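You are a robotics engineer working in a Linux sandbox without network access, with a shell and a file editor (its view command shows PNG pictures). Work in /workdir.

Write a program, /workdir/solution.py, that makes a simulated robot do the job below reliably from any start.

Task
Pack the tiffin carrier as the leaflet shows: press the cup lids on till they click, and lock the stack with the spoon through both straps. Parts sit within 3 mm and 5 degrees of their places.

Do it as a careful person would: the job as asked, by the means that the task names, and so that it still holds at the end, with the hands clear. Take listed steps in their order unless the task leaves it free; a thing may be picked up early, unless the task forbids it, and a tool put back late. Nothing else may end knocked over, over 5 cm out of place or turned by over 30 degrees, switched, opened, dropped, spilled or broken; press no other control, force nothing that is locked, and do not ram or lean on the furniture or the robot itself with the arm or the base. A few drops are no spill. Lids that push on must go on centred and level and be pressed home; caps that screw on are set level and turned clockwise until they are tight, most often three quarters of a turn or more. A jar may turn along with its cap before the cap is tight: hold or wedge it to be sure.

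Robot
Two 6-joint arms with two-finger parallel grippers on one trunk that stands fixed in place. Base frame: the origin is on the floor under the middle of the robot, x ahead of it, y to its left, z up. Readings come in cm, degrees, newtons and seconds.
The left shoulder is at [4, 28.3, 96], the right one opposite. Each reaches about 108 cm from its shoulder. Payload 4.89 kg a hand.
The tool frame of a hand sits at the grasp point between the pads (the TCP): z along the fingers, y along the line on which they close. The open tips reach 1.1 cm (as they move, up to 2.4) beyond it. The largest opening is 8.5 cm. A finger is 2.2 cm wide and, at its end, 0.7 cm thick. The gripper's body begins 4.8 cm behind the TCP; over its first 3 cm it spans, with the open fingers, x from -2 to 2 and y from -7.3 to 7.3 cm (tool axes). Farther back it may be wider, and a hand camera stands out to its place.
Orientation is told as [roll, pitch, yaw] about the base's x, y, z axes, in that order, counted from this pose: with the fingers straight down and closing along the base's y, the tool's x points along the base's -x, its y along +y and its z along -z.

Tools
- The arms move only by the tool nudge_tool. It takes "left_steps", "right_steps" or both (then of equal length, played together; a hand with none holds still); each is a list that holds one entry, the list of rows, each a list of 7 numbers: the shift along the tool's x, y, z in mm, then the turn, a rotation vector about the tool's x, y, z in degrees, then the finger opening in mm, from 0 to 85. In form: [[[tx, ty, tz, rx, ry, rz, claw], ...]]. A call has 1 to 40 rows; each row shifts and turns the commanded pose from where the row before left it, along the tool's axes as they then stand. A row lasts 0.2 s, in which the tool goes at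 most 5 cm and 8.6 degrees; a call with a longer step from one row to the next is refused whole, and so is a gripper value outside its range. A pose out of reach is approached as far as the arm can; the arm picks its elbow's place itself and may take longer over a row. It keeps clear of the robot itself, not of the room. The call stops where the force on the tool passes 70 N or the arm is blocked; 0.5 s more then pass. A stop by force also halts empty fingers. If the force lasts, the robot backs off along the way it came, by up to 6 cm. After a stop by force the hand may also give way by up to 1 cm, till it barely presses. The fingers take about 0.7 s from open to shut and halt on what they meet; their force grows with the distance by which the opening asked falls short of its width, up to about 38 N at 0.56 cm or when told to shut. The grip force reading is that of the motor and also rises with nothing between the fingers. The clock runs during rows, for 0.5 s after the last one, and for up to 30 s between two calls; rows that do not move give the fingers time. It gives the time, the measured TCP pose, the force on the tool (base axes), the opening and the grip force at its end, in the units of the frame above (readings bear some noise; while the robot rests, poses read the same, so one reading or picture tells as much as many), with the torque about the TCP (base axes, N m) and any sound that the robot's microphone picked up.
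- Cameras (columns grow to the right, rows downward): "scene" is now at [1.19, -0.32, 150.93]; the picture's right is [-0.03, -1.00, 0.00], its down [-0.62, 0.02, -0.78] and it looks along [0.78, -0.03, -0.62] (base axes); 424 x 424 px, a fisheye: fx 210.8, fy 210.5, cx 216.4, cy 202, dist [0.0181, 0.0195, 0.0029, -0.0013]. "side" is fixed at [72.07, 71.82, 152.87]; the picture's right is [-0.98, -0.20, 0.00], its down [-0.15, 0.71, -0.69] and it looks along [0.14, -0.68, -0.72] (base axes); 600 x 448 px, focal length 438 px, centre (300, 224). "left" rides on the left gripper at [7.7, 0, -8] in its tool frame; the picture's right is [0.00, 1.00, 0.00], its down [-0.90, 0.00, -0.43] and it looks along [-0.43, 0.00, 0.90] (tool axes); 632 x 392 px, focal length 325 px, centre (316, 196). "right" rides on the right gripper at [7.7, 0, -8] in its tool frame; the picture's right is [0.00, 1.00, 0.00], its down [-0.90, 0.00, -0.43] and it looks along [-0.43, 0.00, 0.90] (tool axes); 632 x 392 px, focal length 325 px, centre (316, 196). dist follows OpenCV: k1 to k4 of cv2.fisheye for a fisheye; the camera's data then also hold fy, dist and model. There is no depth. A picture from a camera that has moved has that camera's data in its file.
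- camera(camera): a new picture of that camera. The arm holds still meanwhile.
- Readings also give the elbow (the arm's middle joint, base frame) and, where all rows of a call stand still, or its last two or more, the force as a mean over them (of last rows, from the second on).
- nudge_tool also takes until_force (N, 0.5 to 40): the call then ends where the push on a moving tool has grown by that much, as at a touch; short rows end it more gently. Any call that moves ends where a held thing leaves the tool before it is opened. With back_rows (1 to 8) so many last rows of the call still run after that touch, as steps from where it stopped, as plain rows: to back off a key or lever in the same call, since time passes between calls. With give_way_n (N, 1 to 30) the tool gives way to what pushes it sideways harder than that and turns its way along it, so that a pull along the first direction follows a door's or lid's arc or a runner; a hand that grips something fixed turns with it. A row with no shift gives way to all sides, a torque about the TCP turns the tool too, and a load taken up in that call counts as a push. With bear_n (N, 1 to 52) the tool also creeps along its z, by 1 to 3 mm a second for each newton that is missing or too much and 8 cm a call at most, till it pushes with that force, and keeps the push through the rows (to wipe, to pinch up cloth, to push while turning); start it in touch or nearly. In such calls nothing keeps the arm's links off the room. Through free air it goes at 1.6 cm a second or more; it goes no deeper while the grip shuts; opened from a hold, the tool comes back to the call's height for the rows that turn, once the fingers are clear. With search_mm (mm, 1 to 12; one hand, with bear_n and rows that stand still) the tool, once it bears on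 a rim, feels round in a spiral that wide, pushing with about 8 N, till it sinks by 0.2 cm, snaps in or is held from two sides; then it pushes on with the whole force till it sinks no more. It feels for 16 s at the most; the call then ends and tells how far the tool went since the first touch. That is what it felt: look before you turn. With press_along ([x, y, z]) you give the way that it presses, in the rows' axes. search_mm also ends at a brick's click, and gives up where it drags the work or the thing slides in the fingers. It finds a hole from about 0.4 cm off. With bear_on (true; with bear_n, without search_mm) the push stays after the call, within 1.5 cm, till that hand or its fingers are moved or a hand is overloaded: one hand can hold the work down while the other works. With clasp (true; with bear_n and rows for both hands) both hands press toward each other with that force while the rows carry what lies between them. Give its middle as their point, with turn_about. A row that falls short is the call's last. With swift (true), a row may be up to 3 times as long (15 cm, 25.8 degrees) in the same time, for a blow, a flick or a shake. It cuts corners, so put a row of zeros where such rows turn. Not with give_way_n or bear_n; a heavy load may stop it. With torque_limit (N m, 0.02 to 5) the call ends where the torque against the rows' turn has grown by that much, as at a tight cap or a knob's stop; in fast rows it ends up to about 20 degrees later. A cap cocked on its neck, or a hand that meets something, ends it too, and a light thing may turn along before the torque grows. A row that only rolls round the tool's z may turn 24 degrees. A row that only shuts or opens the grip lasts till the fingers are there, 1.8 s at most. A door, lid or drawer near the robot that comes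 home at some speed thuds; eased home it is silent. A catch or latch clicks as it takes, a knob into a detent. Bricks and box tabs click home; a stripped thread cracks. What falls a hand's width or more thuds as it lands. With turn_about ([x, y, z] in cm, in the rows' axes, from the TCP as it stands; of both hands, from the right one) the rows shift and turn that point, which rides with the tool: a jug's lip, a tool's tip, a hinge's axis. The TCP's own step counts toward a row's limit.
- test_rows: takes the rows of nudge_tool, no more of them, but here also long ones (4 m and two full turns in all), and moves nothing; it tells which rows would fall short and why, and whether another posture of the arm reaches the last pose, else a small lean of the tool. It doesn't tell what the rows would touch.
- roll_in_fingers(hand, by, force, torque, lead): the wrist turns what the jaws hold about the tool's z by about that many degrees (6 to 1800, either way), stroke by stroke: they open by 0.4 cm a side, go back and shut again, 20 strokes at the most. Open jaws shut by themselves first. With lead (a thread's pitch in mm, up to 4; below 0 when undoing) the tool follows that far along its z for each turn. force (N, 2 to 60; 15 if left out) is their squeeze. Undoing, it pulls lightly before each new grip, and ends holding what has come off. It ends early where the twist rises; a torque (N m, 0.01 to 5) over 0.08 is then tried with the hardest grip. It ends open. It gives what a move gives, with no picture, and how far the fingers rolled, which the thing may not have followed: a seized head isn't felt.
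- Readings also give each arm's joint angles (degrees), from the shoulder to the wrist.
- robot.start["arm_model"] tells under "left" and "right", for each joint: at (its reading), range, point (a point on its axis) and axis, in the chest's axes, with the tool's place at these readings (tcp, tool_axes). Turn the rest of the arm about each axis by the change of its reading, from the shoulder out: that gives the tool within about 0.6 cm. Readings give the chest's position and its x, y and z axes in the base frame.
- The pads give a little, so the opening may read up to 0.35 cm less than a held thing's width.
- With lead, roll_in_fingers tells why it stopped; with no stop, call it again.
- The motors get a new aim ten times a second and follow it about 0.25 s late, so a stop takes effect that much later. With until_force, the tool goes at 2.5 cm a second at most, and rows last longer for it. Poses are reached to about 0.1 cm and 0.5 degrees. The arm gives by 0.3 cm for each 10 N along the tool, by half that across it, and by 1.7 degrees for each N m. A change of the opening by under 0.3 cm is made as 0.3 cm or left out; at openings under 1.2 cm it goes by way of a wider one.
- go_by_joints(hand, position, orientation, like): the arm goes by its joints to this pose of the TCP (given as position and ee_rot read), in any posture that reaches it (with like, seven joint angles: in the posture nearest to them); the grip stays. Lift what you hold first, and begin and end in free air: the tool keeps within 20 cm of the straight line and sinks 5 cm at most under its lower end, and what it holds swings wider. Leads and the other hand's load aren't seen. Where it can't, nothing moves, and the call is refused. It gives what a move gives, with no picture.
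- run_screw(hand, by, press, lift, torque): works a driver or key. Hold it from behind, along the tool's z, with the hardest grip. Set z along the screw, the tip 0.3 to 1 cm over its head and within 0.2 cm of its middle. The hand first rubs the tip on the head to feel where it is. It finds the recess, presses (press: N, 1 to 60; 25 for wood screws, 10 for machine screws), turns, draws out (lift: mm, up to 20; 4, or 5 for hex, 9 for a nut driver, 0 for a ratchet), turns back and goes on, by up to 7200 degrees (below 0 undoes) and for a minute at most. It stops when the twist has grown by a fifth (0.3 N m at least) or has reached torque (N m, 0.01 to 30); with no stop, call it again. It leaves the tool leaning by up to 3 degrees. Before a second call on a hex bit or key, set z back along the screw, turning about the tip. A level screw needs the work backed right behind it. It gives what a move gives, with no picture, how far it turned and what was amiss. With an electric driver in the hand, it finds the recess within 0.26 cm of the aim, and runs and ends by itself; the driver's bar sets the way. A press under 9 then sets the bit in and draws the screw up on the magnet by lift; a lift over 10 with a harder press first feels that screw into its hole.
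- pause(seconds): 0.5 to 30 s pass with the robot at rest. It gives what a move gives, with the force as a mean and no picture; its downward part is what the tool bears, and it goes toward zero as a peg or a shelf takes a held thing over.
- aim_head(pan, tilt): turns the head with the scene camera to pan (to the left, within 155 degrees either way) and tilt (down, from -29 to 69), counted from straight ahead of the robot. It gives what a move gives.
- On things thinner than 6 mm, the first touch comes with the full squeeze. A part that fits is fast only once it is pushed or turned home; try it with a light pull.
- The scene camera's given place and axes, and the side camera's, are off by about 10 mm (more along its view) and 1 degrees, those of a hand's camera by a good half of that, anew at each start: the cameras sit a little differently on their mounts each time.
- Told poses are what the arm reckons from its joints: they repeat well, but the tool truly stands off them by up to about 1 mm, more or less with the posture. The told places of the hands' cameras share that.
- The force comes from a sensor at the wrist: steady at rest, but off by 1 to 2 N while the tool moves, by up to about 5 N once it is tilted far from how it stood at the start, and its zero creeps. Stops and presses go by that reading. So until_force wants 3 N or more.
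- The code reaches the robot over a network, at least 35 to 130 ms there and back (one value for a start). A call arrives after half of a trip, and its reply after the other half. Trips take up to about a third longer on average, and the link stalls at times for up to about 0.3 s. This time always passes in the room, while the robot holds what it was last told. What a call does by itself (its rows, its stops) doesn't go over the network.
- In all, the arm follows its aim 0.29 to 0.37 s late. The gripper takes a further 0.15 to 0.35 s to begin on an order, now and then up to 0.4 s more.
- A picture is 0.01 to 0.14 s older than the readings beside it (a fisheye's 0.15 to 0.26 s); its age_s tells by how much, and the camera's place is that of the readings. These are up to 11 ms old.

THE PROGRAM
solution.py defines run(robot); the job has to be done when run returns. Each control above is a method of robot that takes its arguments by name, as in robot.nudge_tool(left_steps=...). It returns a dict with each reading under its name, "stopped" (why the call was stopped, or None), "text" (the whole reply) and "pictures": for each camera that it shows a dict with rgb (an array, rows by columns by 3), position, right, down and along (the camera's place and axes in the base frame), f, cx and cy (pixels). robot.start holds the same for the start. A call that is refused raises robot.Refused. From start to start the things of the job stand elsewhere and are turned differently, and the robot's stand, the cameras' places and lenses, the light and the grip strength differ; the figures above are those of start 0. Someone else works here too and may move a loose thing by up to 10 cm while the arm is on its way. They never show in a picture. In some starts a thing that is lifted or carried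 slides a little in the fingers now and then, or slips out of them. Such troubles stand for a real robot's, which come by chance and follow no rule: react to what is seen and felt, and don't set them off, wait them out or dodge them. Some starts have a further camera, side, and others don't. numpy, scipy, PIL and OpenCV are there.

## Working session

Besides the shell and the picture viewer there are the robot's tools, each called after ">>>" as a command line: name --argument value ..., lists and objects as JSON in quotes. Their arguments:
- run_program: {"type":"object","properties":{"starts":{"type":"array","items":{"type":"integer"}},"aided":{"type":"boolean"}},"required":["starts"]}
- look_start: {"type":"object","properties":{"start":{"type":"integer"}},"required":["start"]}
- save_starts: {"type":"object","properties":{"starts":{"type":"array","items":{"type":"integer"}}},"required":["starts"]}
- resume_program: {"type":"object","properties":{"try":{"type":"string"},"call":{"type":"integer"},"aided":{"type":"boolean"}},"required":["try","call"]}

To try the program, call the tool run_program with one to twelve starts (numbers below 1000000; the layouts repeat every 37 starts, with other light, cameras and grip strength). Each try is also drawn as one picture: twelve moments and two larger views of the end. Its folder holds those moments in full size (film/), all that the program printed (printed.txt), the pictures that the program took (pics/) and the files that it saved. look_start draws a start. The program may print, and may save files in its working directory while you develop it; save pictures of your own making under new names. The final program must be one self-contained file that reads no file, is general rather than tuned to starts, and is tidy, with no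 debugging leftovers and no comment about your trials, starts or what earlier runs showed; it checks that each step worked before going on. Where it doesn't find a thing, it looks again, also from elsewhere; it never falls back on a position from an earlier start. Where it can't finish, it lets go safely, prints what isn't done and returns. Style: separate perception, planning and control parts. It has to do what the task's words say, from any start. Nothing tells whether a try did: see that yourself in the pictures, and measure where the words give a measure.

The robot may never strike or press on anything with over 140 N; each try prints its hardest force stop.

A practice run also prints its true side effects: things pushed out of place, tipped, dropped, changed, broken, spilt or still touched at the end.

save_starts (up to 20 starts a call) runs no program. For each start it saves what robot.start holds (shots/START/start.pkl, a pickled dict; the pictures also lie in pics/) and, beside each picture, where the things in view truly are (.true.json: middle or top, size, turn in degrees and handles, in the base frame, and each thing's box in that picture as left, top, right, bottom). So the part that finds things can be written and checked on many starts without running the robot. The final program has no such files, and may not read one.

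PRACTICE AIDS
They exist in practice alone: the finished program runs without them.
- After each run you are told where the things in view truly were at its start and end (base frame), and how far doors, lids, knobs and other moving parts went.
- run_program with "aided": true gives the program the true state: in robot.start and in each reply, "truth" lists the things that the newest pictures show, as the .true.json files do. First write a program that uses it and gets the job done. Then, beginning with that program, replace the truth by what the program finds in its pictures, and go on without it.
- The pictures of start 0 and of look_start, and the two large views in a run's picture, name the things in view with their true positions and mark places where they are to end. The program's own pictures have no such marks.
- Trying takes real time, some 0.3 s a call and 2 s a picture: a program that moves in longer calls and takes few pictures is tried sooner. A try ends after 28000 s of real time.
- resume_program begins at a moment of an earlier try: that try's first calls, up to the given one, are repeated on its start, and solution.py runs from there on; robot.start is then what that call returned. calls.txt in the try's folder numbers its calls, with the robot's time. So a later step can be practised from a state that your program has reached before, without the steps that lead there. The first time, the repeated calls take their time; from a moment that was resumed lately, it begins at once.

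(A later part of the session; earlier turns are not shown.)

View /workdir/pics/m1.png

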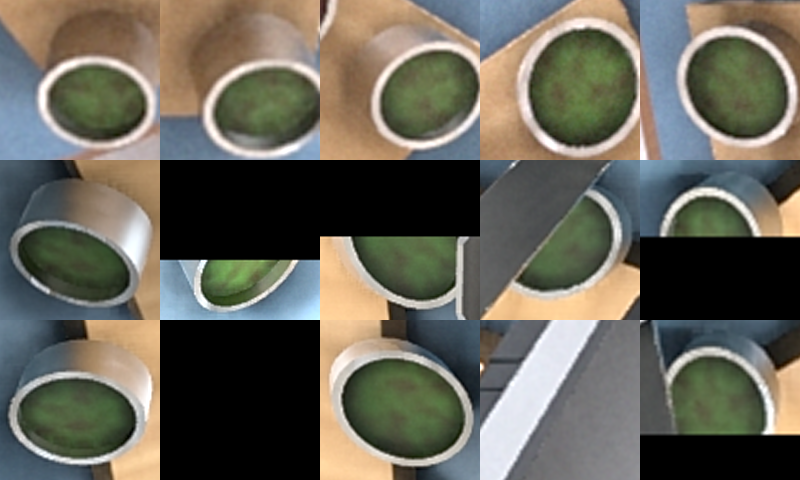

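```bash
cd /workdir; wc -l src/*; cat src/p2_models.py
```

```text
  119 src/p1_geometry.py
  371 src/p2_models.py
  496 src/p3_perception.py
  457 src/p4_planning.py
  171 src/p5_control.py
  486 src/p6_job.py
 2100 total


# ======================================================================================
# Models: the parts and the robot
# ======================================================================================

TABLE_HEIGHT = 74.0
BOARD_SIZE, BOARD_THICKNESS, BOARD_SPACING = 31.0, 1.6, 61.0
BOWL, TIP = 8.55, -10.75  # along the spoon: the middle of its bowl, and the end of its stem
SKIN = 0.04  # solids are this much smaller when they hide things, so that their own edges show


@dataclass
class Ring:
    """A solid of revolution between two radii and two heights."""
    inner: float
    outer: float
    low: float
    high: float
    frame: np.ndarray = field(default_factory=pose)

    def hides(self, eye, points):
        start = apply(inverse(self.frame), eye)
        ray = (points - eye) @ self.frame[:3, :3]
        ends = (np.array([[self.low + SKIN], [self.high - SKIN]]) - start[2]) / (ray[:, 2] + 1e-9)
        enter, leave = np.maximum(ends.min(0), 0), np.minimum(ends.max(0), 1)
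        nearest = np.clip(-(ray[:, :2] @ start[:2]) / (norm(ray[:, :2]) ** 2 + 1e-9), enter, leave)
        radius = norm(start[:2] + np.array([nearest, enter, leave])[..., None] * ray[:, :2])
        outside_bore = radius[1:].max(0) > self.inner + SKIN
        return (enter < leave) & (radius[0] < self.outer - SKIN) & outside_bore

    def surface(self):
        rims = [(self.outer, z) for z in steps(self.low, self.high, 0.7)]
        rims += [(r, self.high) for r in steps(self.inner, self.outer, 0.7)[:-1]]
        circles = [r * heading(steps(0, 360, 25 / max(r, 0.3))) + z * UP for r, z in rims]
        return apply(self.frame, np.vstack(circles))

    def distance(self, points):
        local = apply(inverse(self.frame), points)
        radius, height = norm(local[:, :2]), local[:, 2]
        sideways = np.maximum(radius - self.outer, (self.inner or -np.inf) - radius)
        return signed_length(np.column_stack([sideways, np.maximum(self.low - height, height - self.high)]))


@dataclass
class Box:
    low: tuple
    high: tuple
    frame: np.ndarray = field(default_factory=pose)

    def hides(self, eye, points):
        start = apply(inverse(self.frame), eye)
        ray = (points - eye) @ self.frame[:3, :3]
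        ends = (np.add([[self.low], [self.high]], [[[SKIN]], [[-SKIN]]]) - start) / (ray + 1e-9)
        return np.maximum(ends.min(0).max(1), 0) < np.minimum(ends.max(0).min(1), 1)

    def surface(self):
        points = grid(*(steps(a, b, 0.7) for a, b in zip(self.low, self.high)))
        return apply(self.frame, points.reshape(-1, 3))

    def distance(self, points):
        local = apply(inverse(self.frame), points)
        return signed_length(np.maximum(self.low - local, local - self.high))


def signed_length(excess):
    """Distance from a box, given how far beyond its faces a point is; below 0 inside."""
    return norm(np.maximum(excess, 0)) + np.minimum(excess.max(-1), 0)


def steps(first, last, longest):
    return np.linspace(first, last, int(np.ceil(abs(last - first) / longest - 1e-9)) + 1)


# An edge is an array of samples: a point, the edge's direction there, and a radius. Where the
# radius isn't zero, the edge is the outline of a round body with the point on its axis.

def edge(points, directions, radius=0.0):
    directions = np.broadcast_to(unit(directions), points.shape)
    return np.column_stack([points, directions, np.full(len(points), radius)])


def circle(radius, height, count=None):
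    count = count or int(16 + 7 * radius)
    angles = np.arange(count) * 360 / count
    return edge(radius * heading(angles) + height * UP, heading(angles + 90))


def line(start, end, spacing=0.5, radius=0.0):
    start, run = np.array(start, float), np.subtract(end, start)
    count = max(1, round(norm(run) / spacing))
    return edge(start + np.outer((np.arange(count) + 0.5) / count, run), run, radius)


def polyline(corners, spacing=0.5):
    return np.vstack([line(a, b, spacing) for a, b in zip(corners, corners[1:])])


def rectangle(x0, x1, y0, y1, z, spacing=0.5):
    return polyline([(x0, y0, z), (x1, y0, z), (x1, y1, z), (x0, y1, z), (x0, y0, z)], spacing)


def outline(start, end, radius, spacing=0.5):
    return np.vstack([line(start, end, spacing, radius), line(end, start, spacing, radius)])


def bead(radius, height, thickness):
    """Both outlines of a rolled rim."""
    core = circle(radius, height)
    return np.vstack([edge(core[:, :3], sign * core[:, 3:6], thickness) for sign in (-1, 1)])


def moved(T, samples):
    return np.column_stack([apply(T, samples[:, :3]), samples[:, 3:6] @ T[:3, :3].T, samples[:, 6]])


class Shape:
    """A kind of part. Its origin lies under its middle, level with its foot."""

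    def __init__(self, name, edges, solids, period=0, leans=(), rests=(0, BOARD_THICKNESS),
                 patch=None, food=False, doubts=(), least_score=0.35, kind=None):
        self.name, self.edges, self.solids = name, np.vstack(edges), solids
        self.kind = kind or self  # the upright shape, if this is one that has fallen over
        self.period = period  # turn about z after which it looks the same; 0 if it is round
        self.leans = leans  # tilts at which it rests when it hangs over a board's edge
        self.rests = rests  # heights over the table at which it may lie level
        self.patch, self.food = patch, food  # a circle on its top, and whether that shows food or steel
        self.doubts = doubts  # moves that hardly change how it looks from afar
        self.least_score = least_score  # that a find must have to be believed
        self.surface = np.vstack([solid.surface() for solid in solids])
        self.height = self.surface[:, 2].max()
        self.radius = norm(self.surface[:, :2]).max()
        self.size = np.hypot(self.radius, self.height / 2)


def tin_shape(name, height, floor):
    """An open tin with a rounded rim; floor is the radius and height of what is seen inside it."""
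    edges = [bead(5.96, height - 0.14, 0.15), circle(*floor), circle(6.08, 0.5),
             outline(0.5 * UP, (height - 0.3) * UP, 6.08)]
    return Shape(name, edges, [Ring(5.8, 6.1, 0.5, height - 0.14), Ring(5.9, 6.02, 0.5, height),
                                Ring(0, 5.8, 0, floor[1])],
                 leans=[15], patch=circle(3, floor[1]), food=floor[1] > 1, least_score=0.45)


def cup_shape():
    edges = [circle(2.35, 3), circle(2.04, 3), circle(2.35, 0), outline(0 * UP, 3 * UP, 2.35)]
    return Shape("cup", edges, [Ring(2.04, 2.35, 0, 3), Ring(0, 2.04, 0, 1.8)], leans=[25, 38],
                 patch=circle(0.8, 1.9), food=True, least_score=0.42)


def lid_shape():
    edges = [circle(2.46, 0.7), circle(0.48, 2.2, 12),
             outline(1.0 * UP, 2.0 * UP, 0.7, 0.3), circle(0.7, 1.95, 12)]
    solids = [Ring(0, 1.9, 0, 0.5), Ring(0, 2.45, 0.5, 0.72), Ring(0, 0.7, 0.72, 1.97),
              Ring(0, 0.5, 1.9, 2.2)]
    return Shape("lid", edges, solids, leans=[25, 38, 51], patch=circle(1.7, 0.75), least_score=0.39)


def divider_shape():
    edges, solids = [circle(0.6, 3.6, 12), outline(2 * UP, 3.6 * UP, 0.63, 0.4)], [Ring(0, 0.63, 0, 3.6)]
    for angle, y in itertools.product((90, 210, 330), (-0.12, 0.12)):
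        side = polyline([(0.7, y, 2), (5.65, y, 2), (5.65, y, 0), (0.7, y, 0)])
        edges.append(moved(turned(UP, angle), side))
    solids += [Box((0, -0.12, 0), (5.65, 0.12, 2), turned(UP, angle)) for angle in (90, 210, 330)]
    return Shape("divider", edges, solids, period=120, leans=[20], least_score=0.4)


def dumpling_shape():
    edges = [edge(np.tile(1.8 * UP, (40, 1)), heading(np.arange(40) * 9.0), 2.0)]
    solids = [Ring(0, 0.7, 0, 3.6), Ring(0, 1.5, 0.65, 2.95), Ring(0, 1.85, 1.3, 2.3)]
    return Shape("dumpling", edges, solids, patch=circle(0.7, 3.6), food=True)


def frame_shape():
    edges = [circle(6.27, 0.95), circle(5.82, 0.95), circle(6.25, 0)]
    solids = [Ring(0, 6.25, 0, 0.4), Ring(5.82, 6.25, 0, 0.95)]
    for sign in (-1, 1):
        for x in (6.25 * sign, 6.55 * sign):
            edges.append(polyline([(x, -1, 1), (x, -1, 17.9), (x, -0.55, 18.5), (x, 0.55, 18.5),
                                   (x, 1, 17.9), (x, 1, 1)], 0.7))
        solids.append(Box((6.4 * sign - 0.15, -1, 0), (6.4 * sign + 0.15, 1, 18.5)))
    return Shape("frame", edges, solids, period=180, rests=[0],
                 doubts=[turned(UP, angle) for angle in range(0, 180, 4)], least_score=0.42)


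def handle_shape():
    along_x = pose([0, 0, 4.7]) @ turned(Y, 90)
    edges = [rectangle(-7.4, 7.4, -1.7, 1.7, 0.3), outline((-3, 0, 4.7), (3, 0, 4.7), 0.8),
             *(rectangle(x - 0.22, x + 0.22, -1.15, 1.15, 0.3) for x in (-6.4, 6.4))]
    solids = [Box((-7.4, -1.7, 0), (7.4, 1.7, 0.3)), Ring(0, 0.8, -3, 3, along_x)]
    return Shape("handle", edges, solids, period=180, rests=(0, 1.6, 2.4), least_score=0.5)


def spoon_shape(name, least_score):
    angles = np.linspace(-150, 150, 24)
    rims = [edge(heading(angles) * half_axes + [BOWL, 0, 0.3], heading(angles + 90) * half_axes)
            for half_axes in ([2.2, 1.6, 0], [2.085, 1.485, 0])]
    stem = polyline([(6.4, -0.5, 0.3), (-9.55, -0.5, 0.3), (TIP, -0.15, 0.3), (TIP, 0.15, 0.3),
                     (-9.55, 0.5, 0.3), (6.4, 0.5, 0.3)])
    solids = [Box((TIP, -0.5, 0), (6.4, 0.5, 0.3)), Ring(0, 1.6, 0, 0.3, pose(BOWL * X))]
    return Shape(name, [stem, *rims], solids, period=360, rests=(0.3, 1.9, 2.8), least_score=least_score,
                 doubts=[level_pose(shift * X, yaw) for shift in steps(-6, 6, 0.5) for yaw in (0, 180)])


def board_shape(depth, width):
    x, y = depth / 2, width / 2
    board = Shape("board", [rectangle(-x, x, -y, y, BOARD_THICKNESS, 1.0)],
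                  [Box((-x, -y, 1.5), (x, y, BOARD_THICKNESS))], period=180, rests=[0],
                  doubts=[pose(shift * way) for shift in steps(-3, 3, 0.4) for way in (X, Y)])
    board.surface = rectangle(-x, x, -y, y, BOARD_THICKNESS)[:, :3]
    return board


def leaflet_shape():
    """A wall just in front of the leaflet, which leans back from behind the boards."""
    lean = turned(Y, 28)
    leaflet = Shape("leaflet", [np.zeros((0, 7))], [Box((0, -30, 0), (0.3, 30, 33), lean)])
    leaflet.surface = apply(lean, grid([0.0], steps(-30, 30, 1.5), steps(0, 33, 1.5)).reshape(-1, 3))
    return leaflet


def joined(name, base, top, seat, **options):
    """The shape of base with top fixed to it at the pose seat."""
    solids = [replace(solid, frame=seat @ solid.frame) for solid in top.solids]
    return Shape(name, [base.edges, moved(seat, top.edges)], [*base.solids, *solids], **options)


def resting(shape, T):
    """T, shifted so that the shape stands centred on the origin with its lowest point there."""
    points = apply(T, shape.surface)
    low, high = points.min(0), points.max(0)
    return shifted(T, -np.append((low + high)[:2] / 2, low[2]))


def fallen(name, kind, tilt, edges, yaw=0, least_score=0.45, **options):
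    """The shape of a part that has tipped over about y by this angle, and then shows these edges."""
    T = resting(kind, turned(Y, tilt) @ turned(UP, yaw))
    solids = [replace(solid, frame=T @ solid.frame) for solid in kind.solids]
    return Shape(name, [moved(T, np.vstack(edges))], solids, kind=kind, least_score=least_score, **options)


FRAME, CUP, LID, DIVIDER = frame_shape(), cup_shape(), lid_shape(), divider_shape()
DUMPLING, HANDLE = dumpling_shape(), handle_shape()
SPOON, THREADED_SPOON = spoon_shape("spoon", 0.58), spoon_shape("threaded spoon", 0.45)
DEEP_TIN = tin_shape("deep tin", 6.0, (5.7, 0.45))
BREAD_TIN = tin_shape("flatbread tin", 3.6, (5.56, 1.1))
COVER = tin_shape("cover", 2.0, (5.7, 0.45))
LID_SEAT = pose(2.55 * UP)
CLOSED_CUP = joined("closed cup", CUP, LID, LID_SEAT)
CUP_EDGES = [circle(2.35, 3), circle(2.04, 3), circle(2.04, 1.8), circle(2.35, 0.2), circle(2.15, 0),
             outline(0.2 * UP, 3 * UP, 2.35)]
LYING_CUP = fallen("lying cup", CUP, 90, CUP_EDGES, period=360)
UPTURNED_CUP = fallen("upturned cup", CUP, 180, CUP_EDGES, leans=[25], patch=circle(0.8, 3.1))
UPTURNED_LID = fallen("upturned lid", LID, 180, [circle(2.46, 0.5), circle(1.8, 0)], leans=[20, 37, 55],
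                      patch=circle(1.0, 2.3), least_score=0.53)
HANDLE_EDGES = [*(polyline([(-7.4, -1.7, z), (-7.4, 1.7, z), (7.4, 1.7, z), (7.4, -1.7, z)]) for z in (-0.05, 0.42)),
                *(outline((4.55 * x, 1.32 * y, 0.5), (4.07 * x, 1.16 * y, 4.0), 0.18)
                  for x in (-1, 1) for y in (-1, 1)), outline((-3, 0, 4.7), (3, 0, 4.7), 0.75)]
LYING_HANDLE = fallen("lying handle", HANDLE, 94, HANDLE_EDGES, yaw=90, period=360)
FALLEN = [LYING_CUP, UPTURNED_CUP, UPTURNED_LID, LYING_HANDLE]
BOARDS, LEAFLET = (board_shape(32.4, 30), board_shape(30, 30)), leaflet_shape()


@dataclass(eq=False)
class Part:
    shape: Shape
    pose: np.ndarray
    score: float = 0.0  # how well the pictures bore this pose out, from 0 to 1
    redness: float = 0.0  # of a cup's relish

    @property
    def place(self):
        return place_of(self.pose)

    @property
    def middle(self):
        return apply(self.pose, self.shape.height / 2 * UP)

    @property
    def surface(self):
        return apply(self.pose, self.shape.surface)

    def hides(self, eye, points):
        back = inverse(self.pose)
        eye, points = apply(back, eye), apply(back, points)
        return np.any([solid.hides(eye, points) for solid in self.shape.solids], axis=0)


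# The robot. MOUNT is the pose of a hand's camera in the tool frame.

ARM_BASE = {"left": np.array([6.0, 42.0, 96.0]), "right": np.array([6.0, -42.0, 96.0])}
MOUNT = pose([7.7, 0, -8]) @ turned(Y, -25.486) @ turned(UP, 90)
WIDE_OPEN = 8.5
SHORTEST_REACH, LONGEST_REACH, WIDEST_ROLL, WRIST_RADIUS = 24.0, 79.3, 168, 7.0


def fingertip(width):
    """How far the fingertips reach beyond the TCP at this opening."""
    return np.sqrt(5.75 ** 2 - (width / 2 - 0.57) ** 2) - 3.3


def finger_boxes(width):
    """Boxes round the finger on the +y side: half its size in x, then its span in y and z."""
    inner, tip, share = width / 2, fingertip(width), width / WIDE_OPEN
    knee_y, knee_z = 6.3 + share, -6.35 - 2.4 * share
    boxes = [(half, inner, inner + thickness, tip - far, tip - near) for half, thickness, near, far in (
        (1.1, 0.73, 0, 3.8), (0.7, 1.28, 0.65, 4.6), (1.25, 1.05, 3.82, 5.8), (1.25, 1.33, 4.1, 5.8),
        (1.2, 2.85, 4.4, 5.8), (1.2, 3.1, 4.7, 5.8))]
    boxes += [(1.6, 0, max(inner + 0.9, 1.6), -8.5, tip - 5.7), (1.95, 0, max(inner, 2.0), -8.5, -5.2)]
    for k in range(3):
        boxes.append((1.25 + 0.05 * k, 0, np.interp(k + 1, (0, 3), (inner + 3.1, knee_y)),
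                      knee_z - 1.2, np.interp(k, (0, 3), (tip - 4.9, knee_z + 0.9))))
    return [((-x, y0, z0), (x, y1, z1)) for x, y0, y1, z0, z1 in boxes]


@functools.cache
def hand_boxes(width):
    """Low and high corners of boxes round the +y half of the hand, with its camera and wrist."""
    body = [((-3, 0, -10), (3, 3.8, -5.2)), ((-3.8, 0, -22), (3.8, 2.2, -9)),
            ((-2.2, 0, -22), (2.2, 3.8, -9)), ((-3.1, 0, -22), (3.1, 3.1, -9)),
            ((6.6, 0, -12), (9.5, 1.5, -8.8)), ((3, 0, -13.2), (7, 1, -10.5)),
            ((-5.5, 0, -12.5), (-3, 1.65, -8.6))]
    return np.moveaxis(np.array(finger_boxes(width) + body, float), 1, 0)


@functools.cache
def hand_corners(width):
    half = np.vstack([grid(*zip(low, high)).reshape(-1, 3) for low, high in zip(*hand_boxes(width))])
    return np.vstack([half, half * [1, -1, 1]])


@dataclass
class Posture:
    reach: float  # from the shoulder to the forearm's end
    roll: float  # of the last joint
    swing: float  # of the first joint
    wrist: np.ndarray  # middles of balls that enclose the wrist and the forearm's end

    @property
    def strain(self):
        """By how much the arm is beyond its limits; below zero while it is within them."""
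        return max(SHORTEST_REACH - self.reach, self.reach - LONGEST_REACH, abs(self.roll) - WIDEST_ROLL)


def posture(side, tool):
    """How the arm stands, elbow up, with its tool at this pose."""
    offset = 13.4 if side == "right" else -13.4
    wrist = place_of(tool) - 24.2 * tool[:3, 2]
    outward = wrist - ARM_BASE[side]
    swing = bearing(outward) - np.degrees(np.arcsin(np.clip(offset / norm(outward[:2]), -1, 1)))
    across = heading(swing + 90)
    link = unit(np.cross(tool[:3, 2], across))
    forearm_end = wrist - 10 * link - offset * across
    roll = np.degrees(np.arctan2(tool[:3, 1] @ link, -tool[:3, 0] @ link))
    balls = np.array([wrist, wrist - 10 * link, forearm_end])
    return Posture(norm(forearm_end - ARM_BASE[side]), roll, swing, balls)


def pad_edges(width):
    """The edges of the pads that the hand's camera sees, and a step to the bright side of each."""
    face, tip = width / 2, fingertip(width)
    near, far, root = face + 0.15, face + 0.68, tip - 3.79
    edges = [(line((1.1, near, root), (1.1, near, tip - 0.5), 0.2), Y),
             (line((1.1, far, root), (1.1, far, tip - 1.3), 0.2), -Y),
             (line((1.1, near + 0.1, root), (1.1, far - 0.1, root), 0.04), UP),
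             (line((-1.1, face, root), (-1.1, face, tip - 0.5), 0.2), -X),
             (line((-0.6, face, tip), (0.6, face, tip), 0.08), UP)]
    samples = np.vstack([samples for samples, _ in edges])
    brighter = np.vstack([np.tile(0.1 * way, (len(samples), 1)) for samples, way in edges])
    mirror = np.diag([1.0, -1.0, 1.0, 1.0])
    return np.vstack([samples, moved(mirror, samples)]), np.vstack([brighter, apply(mirror, brighter)])
```

```bash
cd /workdir; cat src/p3_perception.py
```

```text
# ======================================================================================
# Perception
# ======================================================================================

def told_pose(picture):
    axes = np.array([picture[key] for key in ("right", "down", "along")]).T
    return pose(picture["position"], Rotation.from_matrix(axes).as_matrix())


class Lens:
    """Where a hand's camera sits on the hand."""

    def __init__(self):
        self.told_mount, self.count = MOUNT, 0  # as the robot tells it, averaged over the pictures
        self.correction = np.eye(4)  # from MOUNT to where it truly is

    def note(self, picture, tool):
        self.count += 1
        self.told_mount = between(self.told_mount, inverse(tool) @ told_pose(picture), 1 / self.count)


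class View:
    """A picture of a hand's camera, with its edges."""

    def __init__(self, picture, lens, width):
        self.told, self.lens, self.width = told_pose(picture), lens, width
        self.held = None  # the part between the fingers, which hides what is behind it
        self.rgb = np.float32(picture["rgb"])
        self.focal = picture["f"]
        self.centre = np.array([picture["cx"], picture["cy"]]) - 0.5
        self.gradient = gradient_tensor(self.rgb)
        self.mask_fingers()

    @property
    def tool(self):
        return self.told @ inverse(self.lens.told_mount)

    @property
    def camera(self):
        return self.tool @ MOUNT @ self.lens.correction

    def pixels(self, local):
        return self.centre + self.focal * local[..., :2] / np.maximum(local[..., 2:], 0.5)

    def project(self, points):
        return self.pixels(apply(inverse(self.camera), points))

    def mask_fingers(self):
        free = np.ones(self.rgb.shape[:2], np.uint8)
        for (low, high), sign in itertools.product(finger_boxes(self.width), (-1, 1)):
            corners = np.maximum(grid(*zip(low, high)).reshape(-1, 3), [-9, self.width / 2, -9]) * [1, sign, 1]
            hull = cv2.convexHull(np.int32(self.project(apply(self.tool, corners))))
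            cv2.fillConvexPoly(free, hull, 0)
        self.free = cv2.erode(free, np.ones((7, 7), np.uint8), borderValue=0)

    def shows(self, points, blockers=()):
        """Which of the points are in the picture, with nothing in front of them."""
        local = apply(inverse(self.camera), points)
        seen = (local[:, 2] > 2) & (sample(self.free, self.pixels(local)[None], cv2.INTER_NEAREST)[0] > 0)
        eye = place_of(self.camera)
        sight = unit(points.mean(0) - eye)
        spread = norm(points - points.mean(0)).max()
        for part in blockers:
            if norm(np.cross(part.middle - eye, sight)) < part.shape.size + spread:
                seen &= ~part.hides(eye, points)
        return seen


def sample(image, pixels, interpolation=cv2.INTER_LINEAR):
    return cv2.remap(image, np.float32(pixels), None, interpolation)


def gradient_tensor(rgb):
    """Squared colour gradient (xx, xy, yy), scaled so that 1 is a faint but real edge."""
    smooth = cv2.GaussianBlur(np.sqrt(rgb + 10), (0, 0), 0.8)
    gx, gy = (cv2.Scharr(smooth, cv2.CV_32F, *order) / 32 for order in ((1, 0), (0, 1)))
    tensor = np.stack([(gx * gx).sum(2), (gx * gy).sum(2), (gy * gy).sum(2)], -1)
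    grain = np.median(tensor[::3, ::3, 0] + tensor[::3, ::3, 2])
    return tensor / np.float32(6 * grain + (0.008 * smooth.mean()) ** 2)


def edge_points(samples, eye):
    """Where the samples of an edge are when they are seen from the eye."""
    points, directions, radii = samples[:, :3], samples[:, 3:6], samples[:, 6:]
    towards = eye - points
    towards = towards - directions * (towards * directions).sum(1, keepdims=True)
    sine = np.minimum(radii / (norm(towards)[:, None] + 1e-9), 0.99)
    towards = unit(towards)
    return points + radii * (sine * towards + np.sqrt(1 - sine ** 2) * np.cross(directions, towards))


@dataclass
class Matches:
    """Edge samples, each with the edge in the picture that lies nearest to it."""
    points: np.ndarray
    slopes: np.ndarray  # pixels across the edge for each cm that the point moves
    offsets: np.ndarray  # pixels to the picture's edge
    weights: np.ndarray
    quality: np.ndarray

    def jacobian(self, T):
        """How the offsets shrink with a shift along and a turn about the axes of T."""
        slopes = self.slopes @ T[:3, :3]
        return np.hstack([slopes, np.radians(np.cross(apply(inverse(T), self.points), slopes))])


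def match_edges(view, samples, slack):
    """Search across each sample, about as far as slack (cm), for an edge that runs its way."""
    camera = view.camera
    points = edge_points(samples, place_of(camera))
    local = apply(inverse(camera), points)
    scale = view.focal / np.maximum(local[:, 2], 2)
    normals = unit(np.cross(local, samples[:, 3:6] @ camera[:3, :3])[:, :2])
    spread = np.maximum(slack * scale, 1.0)[:, None]
    reach = int(min(2.5 * spread.max(), 45)) + 2
    across = np.arange(-reach, reach + 1.0)
    tensor = sample(view.gradient, view.pixels(local)[:, None] + across[:, None] * normals[:, None])
    nx, ny = normals[:, :1], normals[:, 1:]
    energy = nx * nx * tensor[..., 0] + 2 * nx * ny * tensor[..., 1] + ny * ny * tensor[..., 2]
    strength = np.sqrt(np.maximum(energy, 0))
    before, here, after = strength[:, :-2], strength[:, 1:-1], strength[:, 2:]
    parallel = np.clip(4 * (energy / (tensor[..., 0] + tensor[..., 2] + 1e-6))[:, 1:-1] - 2.8, 0, 1)
    evidence = (here >= before) * (here > after) * parallel * here ** 2 / (here ** 2 + 1)
    offsets = across[1:-1] + np.clip((after - before) / (4 * here - 2 * before - 2 * after + 1e-6), -1, 1)
    weights = evidence * np.exp(-0.5 * (offsets / spread) ** 2)
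    offsets = (weights * offsets).sum(1) / (weights.sum(1) + 1e-9)
    quality = weights.max(1)
    depthwise = -(normals * local[:, :2]).sum(1) / np.maximum(local[:, 2], 2)
    slopes = scale[:, None] * np.column_stack([normals, depthwise]) @ camera[:3, :3].T
    return Matches(points, slopes, offsets, quality / (4 * spread[:, 0] ** 2), quality)


def visible_samples(part, view, others=()):
    """Which samples of a part's edges the view shows."""
    samples = moved(part.pose, part.shape.edges)
    eye = place_of(view.camera)
    points = edge_points(samples, eye)
    end_on = norm(np.cross(unit(points - eye), samples[:, 3:6])) < 0.25
    return view.shows(points, [part, *others, *filter(None, [view.held])]) & ~end_on


def leeway(shape, across=2.0, height=2.0, tilt=20.0, yaw=20.0):
    """How far a fit may stray from its first guess, along and about the part's own axes."""
    roll = 0.01 if shape in (THREADED_SPOON, LYING_CUP) else tilt
    return np.array([across, across, height, roll, tilt, yaw if shape.period else 0.01])


def fit(part, views, freedom, others=(), slack=0.4, pivot=np.eye(4)):
    """The part at the pose near its present one that best suits the edges in the views.

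    The freedom counts along and about the axes of pivot, a pose in the part's own frame.
    """
    part = replace(part)
    guess, stiffness = part.pose @ pivot, np.diag(np.asarray(freedom, float) ** -2)
    schedule = np.geomspace(slack, 0.06, 4 + int(2 * np.log2(slack / 0.06)))
    for round_, spread in enumerate(schedule):
        if round_ in (0, len(schedule) // 2):
            seen = [(view, visible_samples(part, view, others)) for view in views]
            seen = [(view, chosen) for view, chosen in seen if chosen.sum() >= 8]
        samples, here = moved(part.pose, part.shape.edges), part.pose @ pivot
        matches = [match_edges(view, samples[chosen], spread) for view, chosen in seen]
        normal, pull = stiffness.copy(), stiffness @ step_of(inverse(here) @ guess)
        for match in matches:
            J = match.jacobian(here)
            weighted = J.T * match.weights * max(1.0, spread / 0.1) ** 2
            normal += weighted @ J
            pull += weighted @ match.offsets
        part.pose = nudged(here, np.linalg.solve(normal, pull)) @ inverse(pivot)
    count = sum(len(match.quality) for match in matches)
    part.score = sum(match.quality.sum() for match in matches) / (count + 10)
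    return part


def distance_between(a, b):
    """The farthest that a point of one pose of a part is from the same point of another."""
    return norm(a.surface - b.surface).max()


def settled(part, heights):
    """The part laid level at one of these heights, if it lies nearly so; else None."""
    levels = [replace(part, pose=shifted(aligned(part.pose, UP), (z - part.place[2]) * UP)) for z in heights]
    return next((level for level in levels if distance_between(level, part) < 0.45), None)


def seen_in_hand(held, view):
    """The held part as the view shows it. It may have swung between the pads, or slid down."""
    pads = pose((fingertip(view.width) - 0.5) * UP)

    def tried(freedom, swing=0.0, slide=0.0):
        in_tool = pads @ pose(slide * UP) @ turned(Y, swing) @ inverse(pads) @ held.pose
        return fit(replace(held, pose=view.tool @ in_tool), [view], freedom,
                   slack=0.3, pivot=inverse(in_tool) @ pads)

    unmoved = replace(held, pose=view.tool @ held.pose)
    if held.shape is DUMPLING:  # too round to be measured from one side
        return unmoved
    slim = held.shape is SPOON  # so that a small swing or slide can't be told from none
    steady, loose = tried([0.3, 0.1, 0.001, 0.01, 0.01, 3.0]), [0.4, 0.1, 0.001 if slim else 0.4, 2.0, 5.0, 3.0]
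    slid = tried(loose)
    if slid.score < 0.45:
        slides = (0, 0.6, 1.2) if slid.score < 0.3 and not slim else (0,)
        others = [tried(loose, swing, slide) for slide in slides for swing in range(-30, 31, 6)]
        slid = max([slid, *others], key=lambda part: part.score + 0.1 * (part is slid))
    if distance_between(slid, steady) > (1.1 if slim else 0.3) and slid.score > max(steady.score + 0.08, 0.4):
        return slid
    return steady if steady.score > 0.3 else unmoved


def pad_matches(view, slack):
    return match_edges(view, moved(view.tool, pad_edges(view.width)[0]), slack)


def calibrate_by_pads(views):
    """Find the camera's place on the hand from the pads, which stand still in all its views."""
    brightness = np.mean([np.log(view.rgb.sum(2) + 10) for view in views], axis=0)
    samples, brighter = (array[::3] for array in pad_edges(views[0].width))
    sides = [apply(inverse(MOUNT), samples[:, :3] + sign * brighter) for sign in (1, -1)]
    shifts = grid(*[steps(-2.0, 2.0, 0.08)] * 2, steps(-4.0, 4.0, 0.1)).reshape(-1, 3)
    contrast = []
    for some in np.array_split(shifts, 16):
        light, dark = (sample(brightness, views[0].pixels(side - some[:, None])) for side in sides)
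        contrast.append((np.clip(light - dark, -0.4, 0.4) * (np.minimum(light, dark) > 0)).mean(1))
    views[0].lens.correction = pose(shifts[np.concatenate(contrast).argmax()])
    calibrate(views, [], slack=0.12)


def calibrate_by_board(views, board):
    """Swing the lens round the pads till the views agree best on the edges in the board's plane."""
    def agreement(correction):
        lens.correction = correction
        seen = np.array([sample(image, view.project(cells)) for image, view in zip(edges, views)])
        return (seen.sum(0) ** 2 - (seen ** 2).sum(0)).mean()

    lens, cells = views[0].lens, apply(board.pose, grid(*[steps(-19, 19, 0.35)] * 2, [BOARD_THICKNESS])[:, :, 0])
    strengths = [view.free * np.minimum(view.gradient[..., 0] + view.gradient[..., 2], 6) for view in views]
    edges = [cv2.GaussianBlur(image, (0, 0), 1.5) - cv2.GaussianBlur(image, (0, 0), 6) for image in strengths]
    pads = pose(apply(inverse(MOUNT @ lens.correction), np.zeros(3)))
    swings = grid(*[steps(-2.4, 2.4, 0.3)] * 2, [0]).reshape(-1, 3)
    lens.correction = max([lens.correction @ pads @ pose(axes=rotation(swing)) @ inverse(pads) for swing in swings],
                          key=agreement)


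def calibrate(views, parts, slack=0.5):
    """Adjust the lens of the views till they agree on the pads and on the parts."""
    lens = views[0].lens
    stiffness = np.diag(np.repeat([1.0, 0.7 if parts else 0.01], 3) ** -2)
    for spread in np.geomspace(slack, 0.06, 9):
        parts = [fit(part, views, leeway(part.shape), slack=spread) for part in parts]
        normal, pull = stiffness.copy(), stiffness @ step_of(lens.correction)
        for view in views:
            match = pad_matches(view, min(spread, 0.1))
            J = match.jacobian(view.camera)
            weighted = J.T * match.quality / (2 * len(views))
            normal += weighted @ J
            pull += weighted @ match.offsets
        for part in parts:
            joint, joint_pull = np.diag([*np.zeros(6), *leeway(part.shape) ** -2]), np.zeros(12)
            for view in views:
                chosen = visible_samples(part, view)
                if chosen.sum() >= 8:
                    match = match_edges(view, moved(part.pose, part.shape.edges[chosen]), spread)
                    J = np.hstack([match.jacobian(view.camera), match.jacobian(part.pose)])
                    joint += J.T * match.weights @ J
                    joint_pull += J.T * match.weights @ match.offsets
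            coupling = joint[:6, 6:] @ np.linalg.inv(joint[6:, 6:])
            normal += joint[:6, :6] - coupling @ joint[6:, :6]
            pull += joint_pull[:6] - coupling @ joint_pull[6:]
        lens.correction = nudged(lens.correction, -np.linalg.solve(normal, pull))
        for view in views:
            view.mask_fingers()


class EdgeVolume:
    """The edges of several views, traced back into a block of space over the table."""

    CELL = 0.3

    def __init__(self, views, centre, half_size, height):
        self.count = int(half_size / self.CELL)
        self.origin = centre @ pose([-self.count * self.CELL, -self.count * self.CELL, 0])
        side, levels = 2 * self.count + 1, int(height / self.CELL) + 2
        total = np.zeros((levels, side, side, 7), np.float32)
        for view in views:
            forms = self.edge_forms(view, 0.25 * view.focal / norm(place_of(view.camera) - place_of(centre)))
            to_camera = inverse(view.camera) @ self.origin
            pinhole = np.array([[view.focal, 0, view.centre[0]], [0, view.focal, view.centre[1]], [0, 0, 1]])
            for level in range(levels):
                cells = np.column_stack([to_camera[:3, 1] * self.CELL, to_camera[:3, 0] * self.CELL,
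                                         apply(to_camera, level * self.CELL * UP)])
                total[level] += cv2.warpPerspective(forms, pinhole @ cells, (side, side),
                                                    flags=cv2.INTER_NEAREST | cv2.WARP_INVERSE_MAP)
        forms = total[..., :6] / np.maximum(total[..., 6:], min(3, len(views)))
        self.forms = np.ascontiguousarray(np.moveaxis(forms, -1, 1))

    def edge_forms(self, view, blur):
        """For each pixel, a quadratic form that is high for a direction along the edge seen there."""
        xx, xy, yy = np.moveaxis(view.gradient, -1, 0)
        energy, angle = np.hypot(xx - yy, 2 * xy), np.arctan2(2 * xy, xx - yy) / 2
        size = 100 * np.sqrt(np.minimum(energy, 9e4))
        thin = cv2.Canny(np.int16(size * np.cos(angle)), np.int16(size * np.sin(angle)), 40, 40, L2gradient=True)
        v, u = np.nonzero(thin * view.free)
        rays = np.column_stack([(np.column_stack([u, v]) - view.centre) / view.focal, np.ones(len(u))])
        across = unit(np.cross(rays, heading(np.degrees(angle[v, u]) + 90)))
        along = unit(np.cross(across, rays))
        axes = view.camera[:3, :3].T @ self.origin[:3, :3]
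        strength = 2.5 * blur * energy[v, u] / (energy[v, u] + 1)
        forms = np.zeros((*thin.shape, 7), np.float32)
        forms[v, u, :6] = strength[:, None] * (self.products(along @ axes) - self.products(across @ axes))
        forms = cv2.GaussianBlur(forms, (0, 0), blur)
        forms[..., 6] = view.free
        return forms

    @staticmethod
    def products(v):
        return v[:, [0, 1, 2, 0, 0, 1]] * v[:, [0, 1, 2, 1, 2, 2]] * [1, 1, 1, 2 ** 0.5, 2 ** 0.5, 2 ** 0.5]

    def sweep(self, shape, stance):
        """How well the shape's top edges match at each cell, if it stands like this over the cell.

        A round shape has to match in all directions, so that straight edges don't pass for it.
        """
        samples, eye = moved(stance, shape.edges), 1000 * UP
        points = edge_points(samples, eye)
        cells = np.round(points / self.CELL).astype(int)
        usable = ~Part(shape, stance).hides(eye, points) & (abs(samples[:, 5]) < 0.8)
        chosen = np.nonzero(usable & (cells[:, 2] >= 0) & (cells[:, 2] < len(self.forms)))[0]
        chosen = chosen[::len(chosen) // 40 + 1]
        ways = np.degrees(np.arctan2(samples[chosen, 4], samples[chosen, 3])) % 180
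        groups = [chosen] if shape.period else [chosen[ways // 60 == k] for k in range(3)]
        return np.min([self.mean_form(cells[group], samples[group, 3:6]) for group in groups if len(group)], axis=0)

    def mean_form(self, offsets, directions):
        """For each cell of the floor, how well edges at these offsets from it run in these directions."""
        side = 2 * self.count + 1
        score = np.zeros((side, side), np.float32)
        for (i, j, level), factors in zip(offsets, self.products(directions)):
            target = score[max(0, -i):side - max(0, i), max(0, -j):side - max(0, j)]
            for form, factor in zip(self.forms[level], np.float32(factors)):
                if abs(factor) > 0.1:
                    target += factor * form[max(0, i):side + min(0, i), max(0, j):side + min(0, j)]
        return score / len(offsets)

    def guesses(self, shape, stances, count, known):
        """The most likely poses of the shape, each at a different spot and none on a known part."""
        scores = np.array([self.sweep(shape, stance) for stance in stances])
        best, found = scores.max(0), []
        for part in known:
            plan = apply(inverse(self.origin) @ part.pose, part.shape.surface)[:, 1::-1] / self.CELL
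            cv2.fillConvexPoly(best, cv2.convexHull(np.int32(plan)), -1.0)
        for _ in range(count):
            i, j = np.unravel_index(best.argmax(), best.shape)
            T = shifted(stances[scores[:, i, j].argmax()], self.CELL * np.array([i, j, 0]))
            for doubt in (np.eye(4), *shape.doubts):
                cv2.circle(best, np.int32(place_of(T @ doubt)[1::-1] / self.CELL + 0.5), int(1.2 / self.CELL), -1.0, -1)
            found.append(self.origin @ T)
        return found


def stances_of(shape):
    """The ways in which the shape may lie level, and those in which it may hang over an edge."""
    yaws = np.arange(0, shape.period, 50 / shape.radius) if shape.period else [0]
    level = [level_pose(height * UP, yaw) for height in shape.rests for yaw in yaws]
    leaning = []
    for lean, way, yaw in itertools.product(shape.leans, range(0, 360, 45), yaws):
        T = turned(heading(way), lean) @ turned(UP, yaw)
        leaning.append(shifted(T, -apply(T, shape.surface)[:, 2].min() * UP))
    return level, leaning


def overlap(a, b):
    """The share of the smaller part's plan that the other part covers."""
    plans = [set(map(tuple, np.round(part.surface[:, :2]))) for part in (a, b)]
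    return len(plans[0] & plans[1]) / min(map(len, plans))


def patch_colour(part, views):
    """The colour of the part's top, or None if no view shows it."""
    points = apply(part.pose, part.shape.patch[:, :3])
    colours = np.vstack([sample(view.rgb, view.project(points)[None])[0][view.shows(points, [part])]
                         for view in views])
    return np.median(colours, axis=0) + 4 if len(colours) else None


def looks_right(part, views):
    """Food must be coloured and steel must be grey."""
    if part.shape.patch is None:
        return True
    colour = patch_colour(part, views)
    if colour is None:
        return False
    saturation = np.log(colour.max() / colour.min())
    return saturation > 0.5 if part.shape.food else saturation < 0.5


def refined(shape, guess, views, known):
    """The part that a rough guess leads to."""
    def support(T):
        return sum(match_edges(view, moved(T, shape.edges), 0.3).quality.sum() for view in views)

    part = Part(shape, guess)
    if shape.doubts:
        part = fit(part, views, leeway(shape, tilt=0.01), known, slack=0.5)
        part.pose = max((part.pose @ doubt for doubt in shape.doubts), key=support)
    ways_round = [part.pose @ turned(UP, yaw) for yaw in ((0, 180) if shape is LYING_CUP else (0,))]
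    return max((fit(Part(shape, T), views, leeway(shape), known, slack=0.5) for T in ways_round),
               key=lambda part: part.score)


def could_rest(part, floor, props, tolerance):
    """Whether the part stands on the floor or a board, and has one of the props to lean on if it leans."""
    lowest, tilt = part.surface[:, 2].min() - floor, tilt_of(part.pose)
    propped = any(norm(prop.surface - part.middle).min() < part.shape.size + 3 for prop in props)
    steepest = max(part.shape.leans, default=0) * propped + 20
    return min(abs(lowest - np.array([0, *part.shape.rests]))) < tolerance and tilt < steepest


def find_parts(wanted, views, centre, half_size, known=(), props=(), tolerance=0.5, height=9):
    """Look for the wanted shapes within half_size of centre, a pose on the table top.

    The plain cases are taken first. What is missing then is sought in the space that is left,
    also fallen over, or leaning on a known part or one of the props.
    """
    volume = EdgeVolume(views, centre, half_size, height)
    found, missing = [], list(wanted)
    for thorough in (False, True):
        candidates = []
        for shape in [*dict.fromkeys(missing), *(shape for shape in FALLEN if thorough and shape.kind in missing)]:
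            count = missing.count(shape) + (7 if thorough else 3)
            least = shape.least_score if thorough else max(shape.least_score, 0.55)
            for stances in filter(None, stances_of(shape)[:1 + thorough]):
                for guess in volume.guesses(shape, stances, count, [*known, *found]):
                    part = refined(shape, guess, views, [*known, *found])
                    stable = could_rest(part, place_of(centre)[2], [*props, *known, *found], tolerance)
                    if part.score > least and stable and looks_right(part, views):
                        candidates.append(part)
        for part in sorted(candidates, key=lambda part: (part.shape is DUMPLING, -part.score)):
            if part.shape.kind in missing and all(overlap(part, other) < 0.3 for other in [*known, *found]):
                found.append(part)
                missing.remove(part.shape.kind)
    for cup in (part for part in found if part.shape is CUP):
        red, green, _ = patch_colour(cup, views)
        cup.redness = np.log(red / green)
    return found


def colours_at(picture, points):
    """What any camera's picture shows at these points, and whether they are in the picture."""
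    local = apply(inverse(told_pose(picture)), points)
    if "dist" in picture:
        radius = norm(local[..., :2]) + 1e-9
        angle = np.arctan2(radius, local[..., 2])
        scale = angle * np.polyval([*picture["dist"][::-1], 1], angle ** 2) / radius
    else:
        scale = 1 / np.maximum(local[..., 2], 1e-3)
    focal = np.array([picture["f"], picture.get("fy", picture["f"])])
    pixels = focal * scale[..., None] * local[..., :2] + [picture["cx"] - 0.5, picture["cy"] - 0.5]
    inside = (pixels >= 0) & (pixels < np.array(picture["rgb"].shape[1::-1]) - 1)
    return sample(np.float32(picture["rgb"]), pixels), inside.all(-1) & (local[..., 2] > 0)


def warmth_at(pictures, points):
    """From -1 for blue to 1 for the colour of wood."""
    total, count = 0.0, 0.0
    for picture in pictures:
        rgb, seen = colours_at(picture, points)
        total += seen * np.clip(2 * np.log((rgb[..., 0] + 8) / (rgb[..., 2] + 8)), -1, 1)
        count += seen
    return np.float32(total / np.maximum(count, 1))


def best_match(pictures, poses, span, pattern):
    """The score and the pose, within span of one of the poses, at which a warmth pattern fits best."""
    spans = [np.arange(-span - size // 2, span + size // 2 + 1) for size in pattern.shape]
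    cells, results = grid(*spans, [0])[:, :, 0], []
    for T in poses:
        scores = cv2.matchTemplate(warmth_at(pictures, apply(T, cells)), np.float32(pattern), cv2.TM_CCORR)
        i, j = np.unravel_index(scores.argmax(), scores.shape)
        results.append((scores.max() / abs(pattern).sum(), T @ pose([i - span, j - span, 0])))
    return max(results, key=lambda result: result[0])


def find_boards(pictures):
    """The two wooden boards, right one first, as parts with a score."""
    x, y = np.moveaxis(abs(grid(np.arange(-19, 20), np.arange(-54, 55))), -1, 0)
    pair = np.where(np.maximum(x, abs(y - BOARD_SPACING / 2)) <= BOARD_SIZE / 2, 1.0, -1.0)
    single = np.where(np.maximum(x, y) <= BOARD_SIZE / 2, 0.6, -1.0)[:, 35:-35]
    ahead = pose([80, 0, TABLE_HEIGHT + BOARD_THICKNESS])
    _, middle = best_match(pictures, [turned(UP, yaw) @ ahead for yaw in range(-90, 91, 3)], 45, pair)
    boards = []
    for shape, offset in zip(BOARDS, (-BOARD_SPACING / 2, BOARD_SPACING / 2)):
        poses = [middle @ level_pose(offset * Y, yaw) for yaw in range(-12, 13)]
        score, top = best_match(pictures, poses, 7, single)
        boards.append(Part(shape, shifted(top, -BOARD_THICKNESS * UP), score))
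    return boards
```

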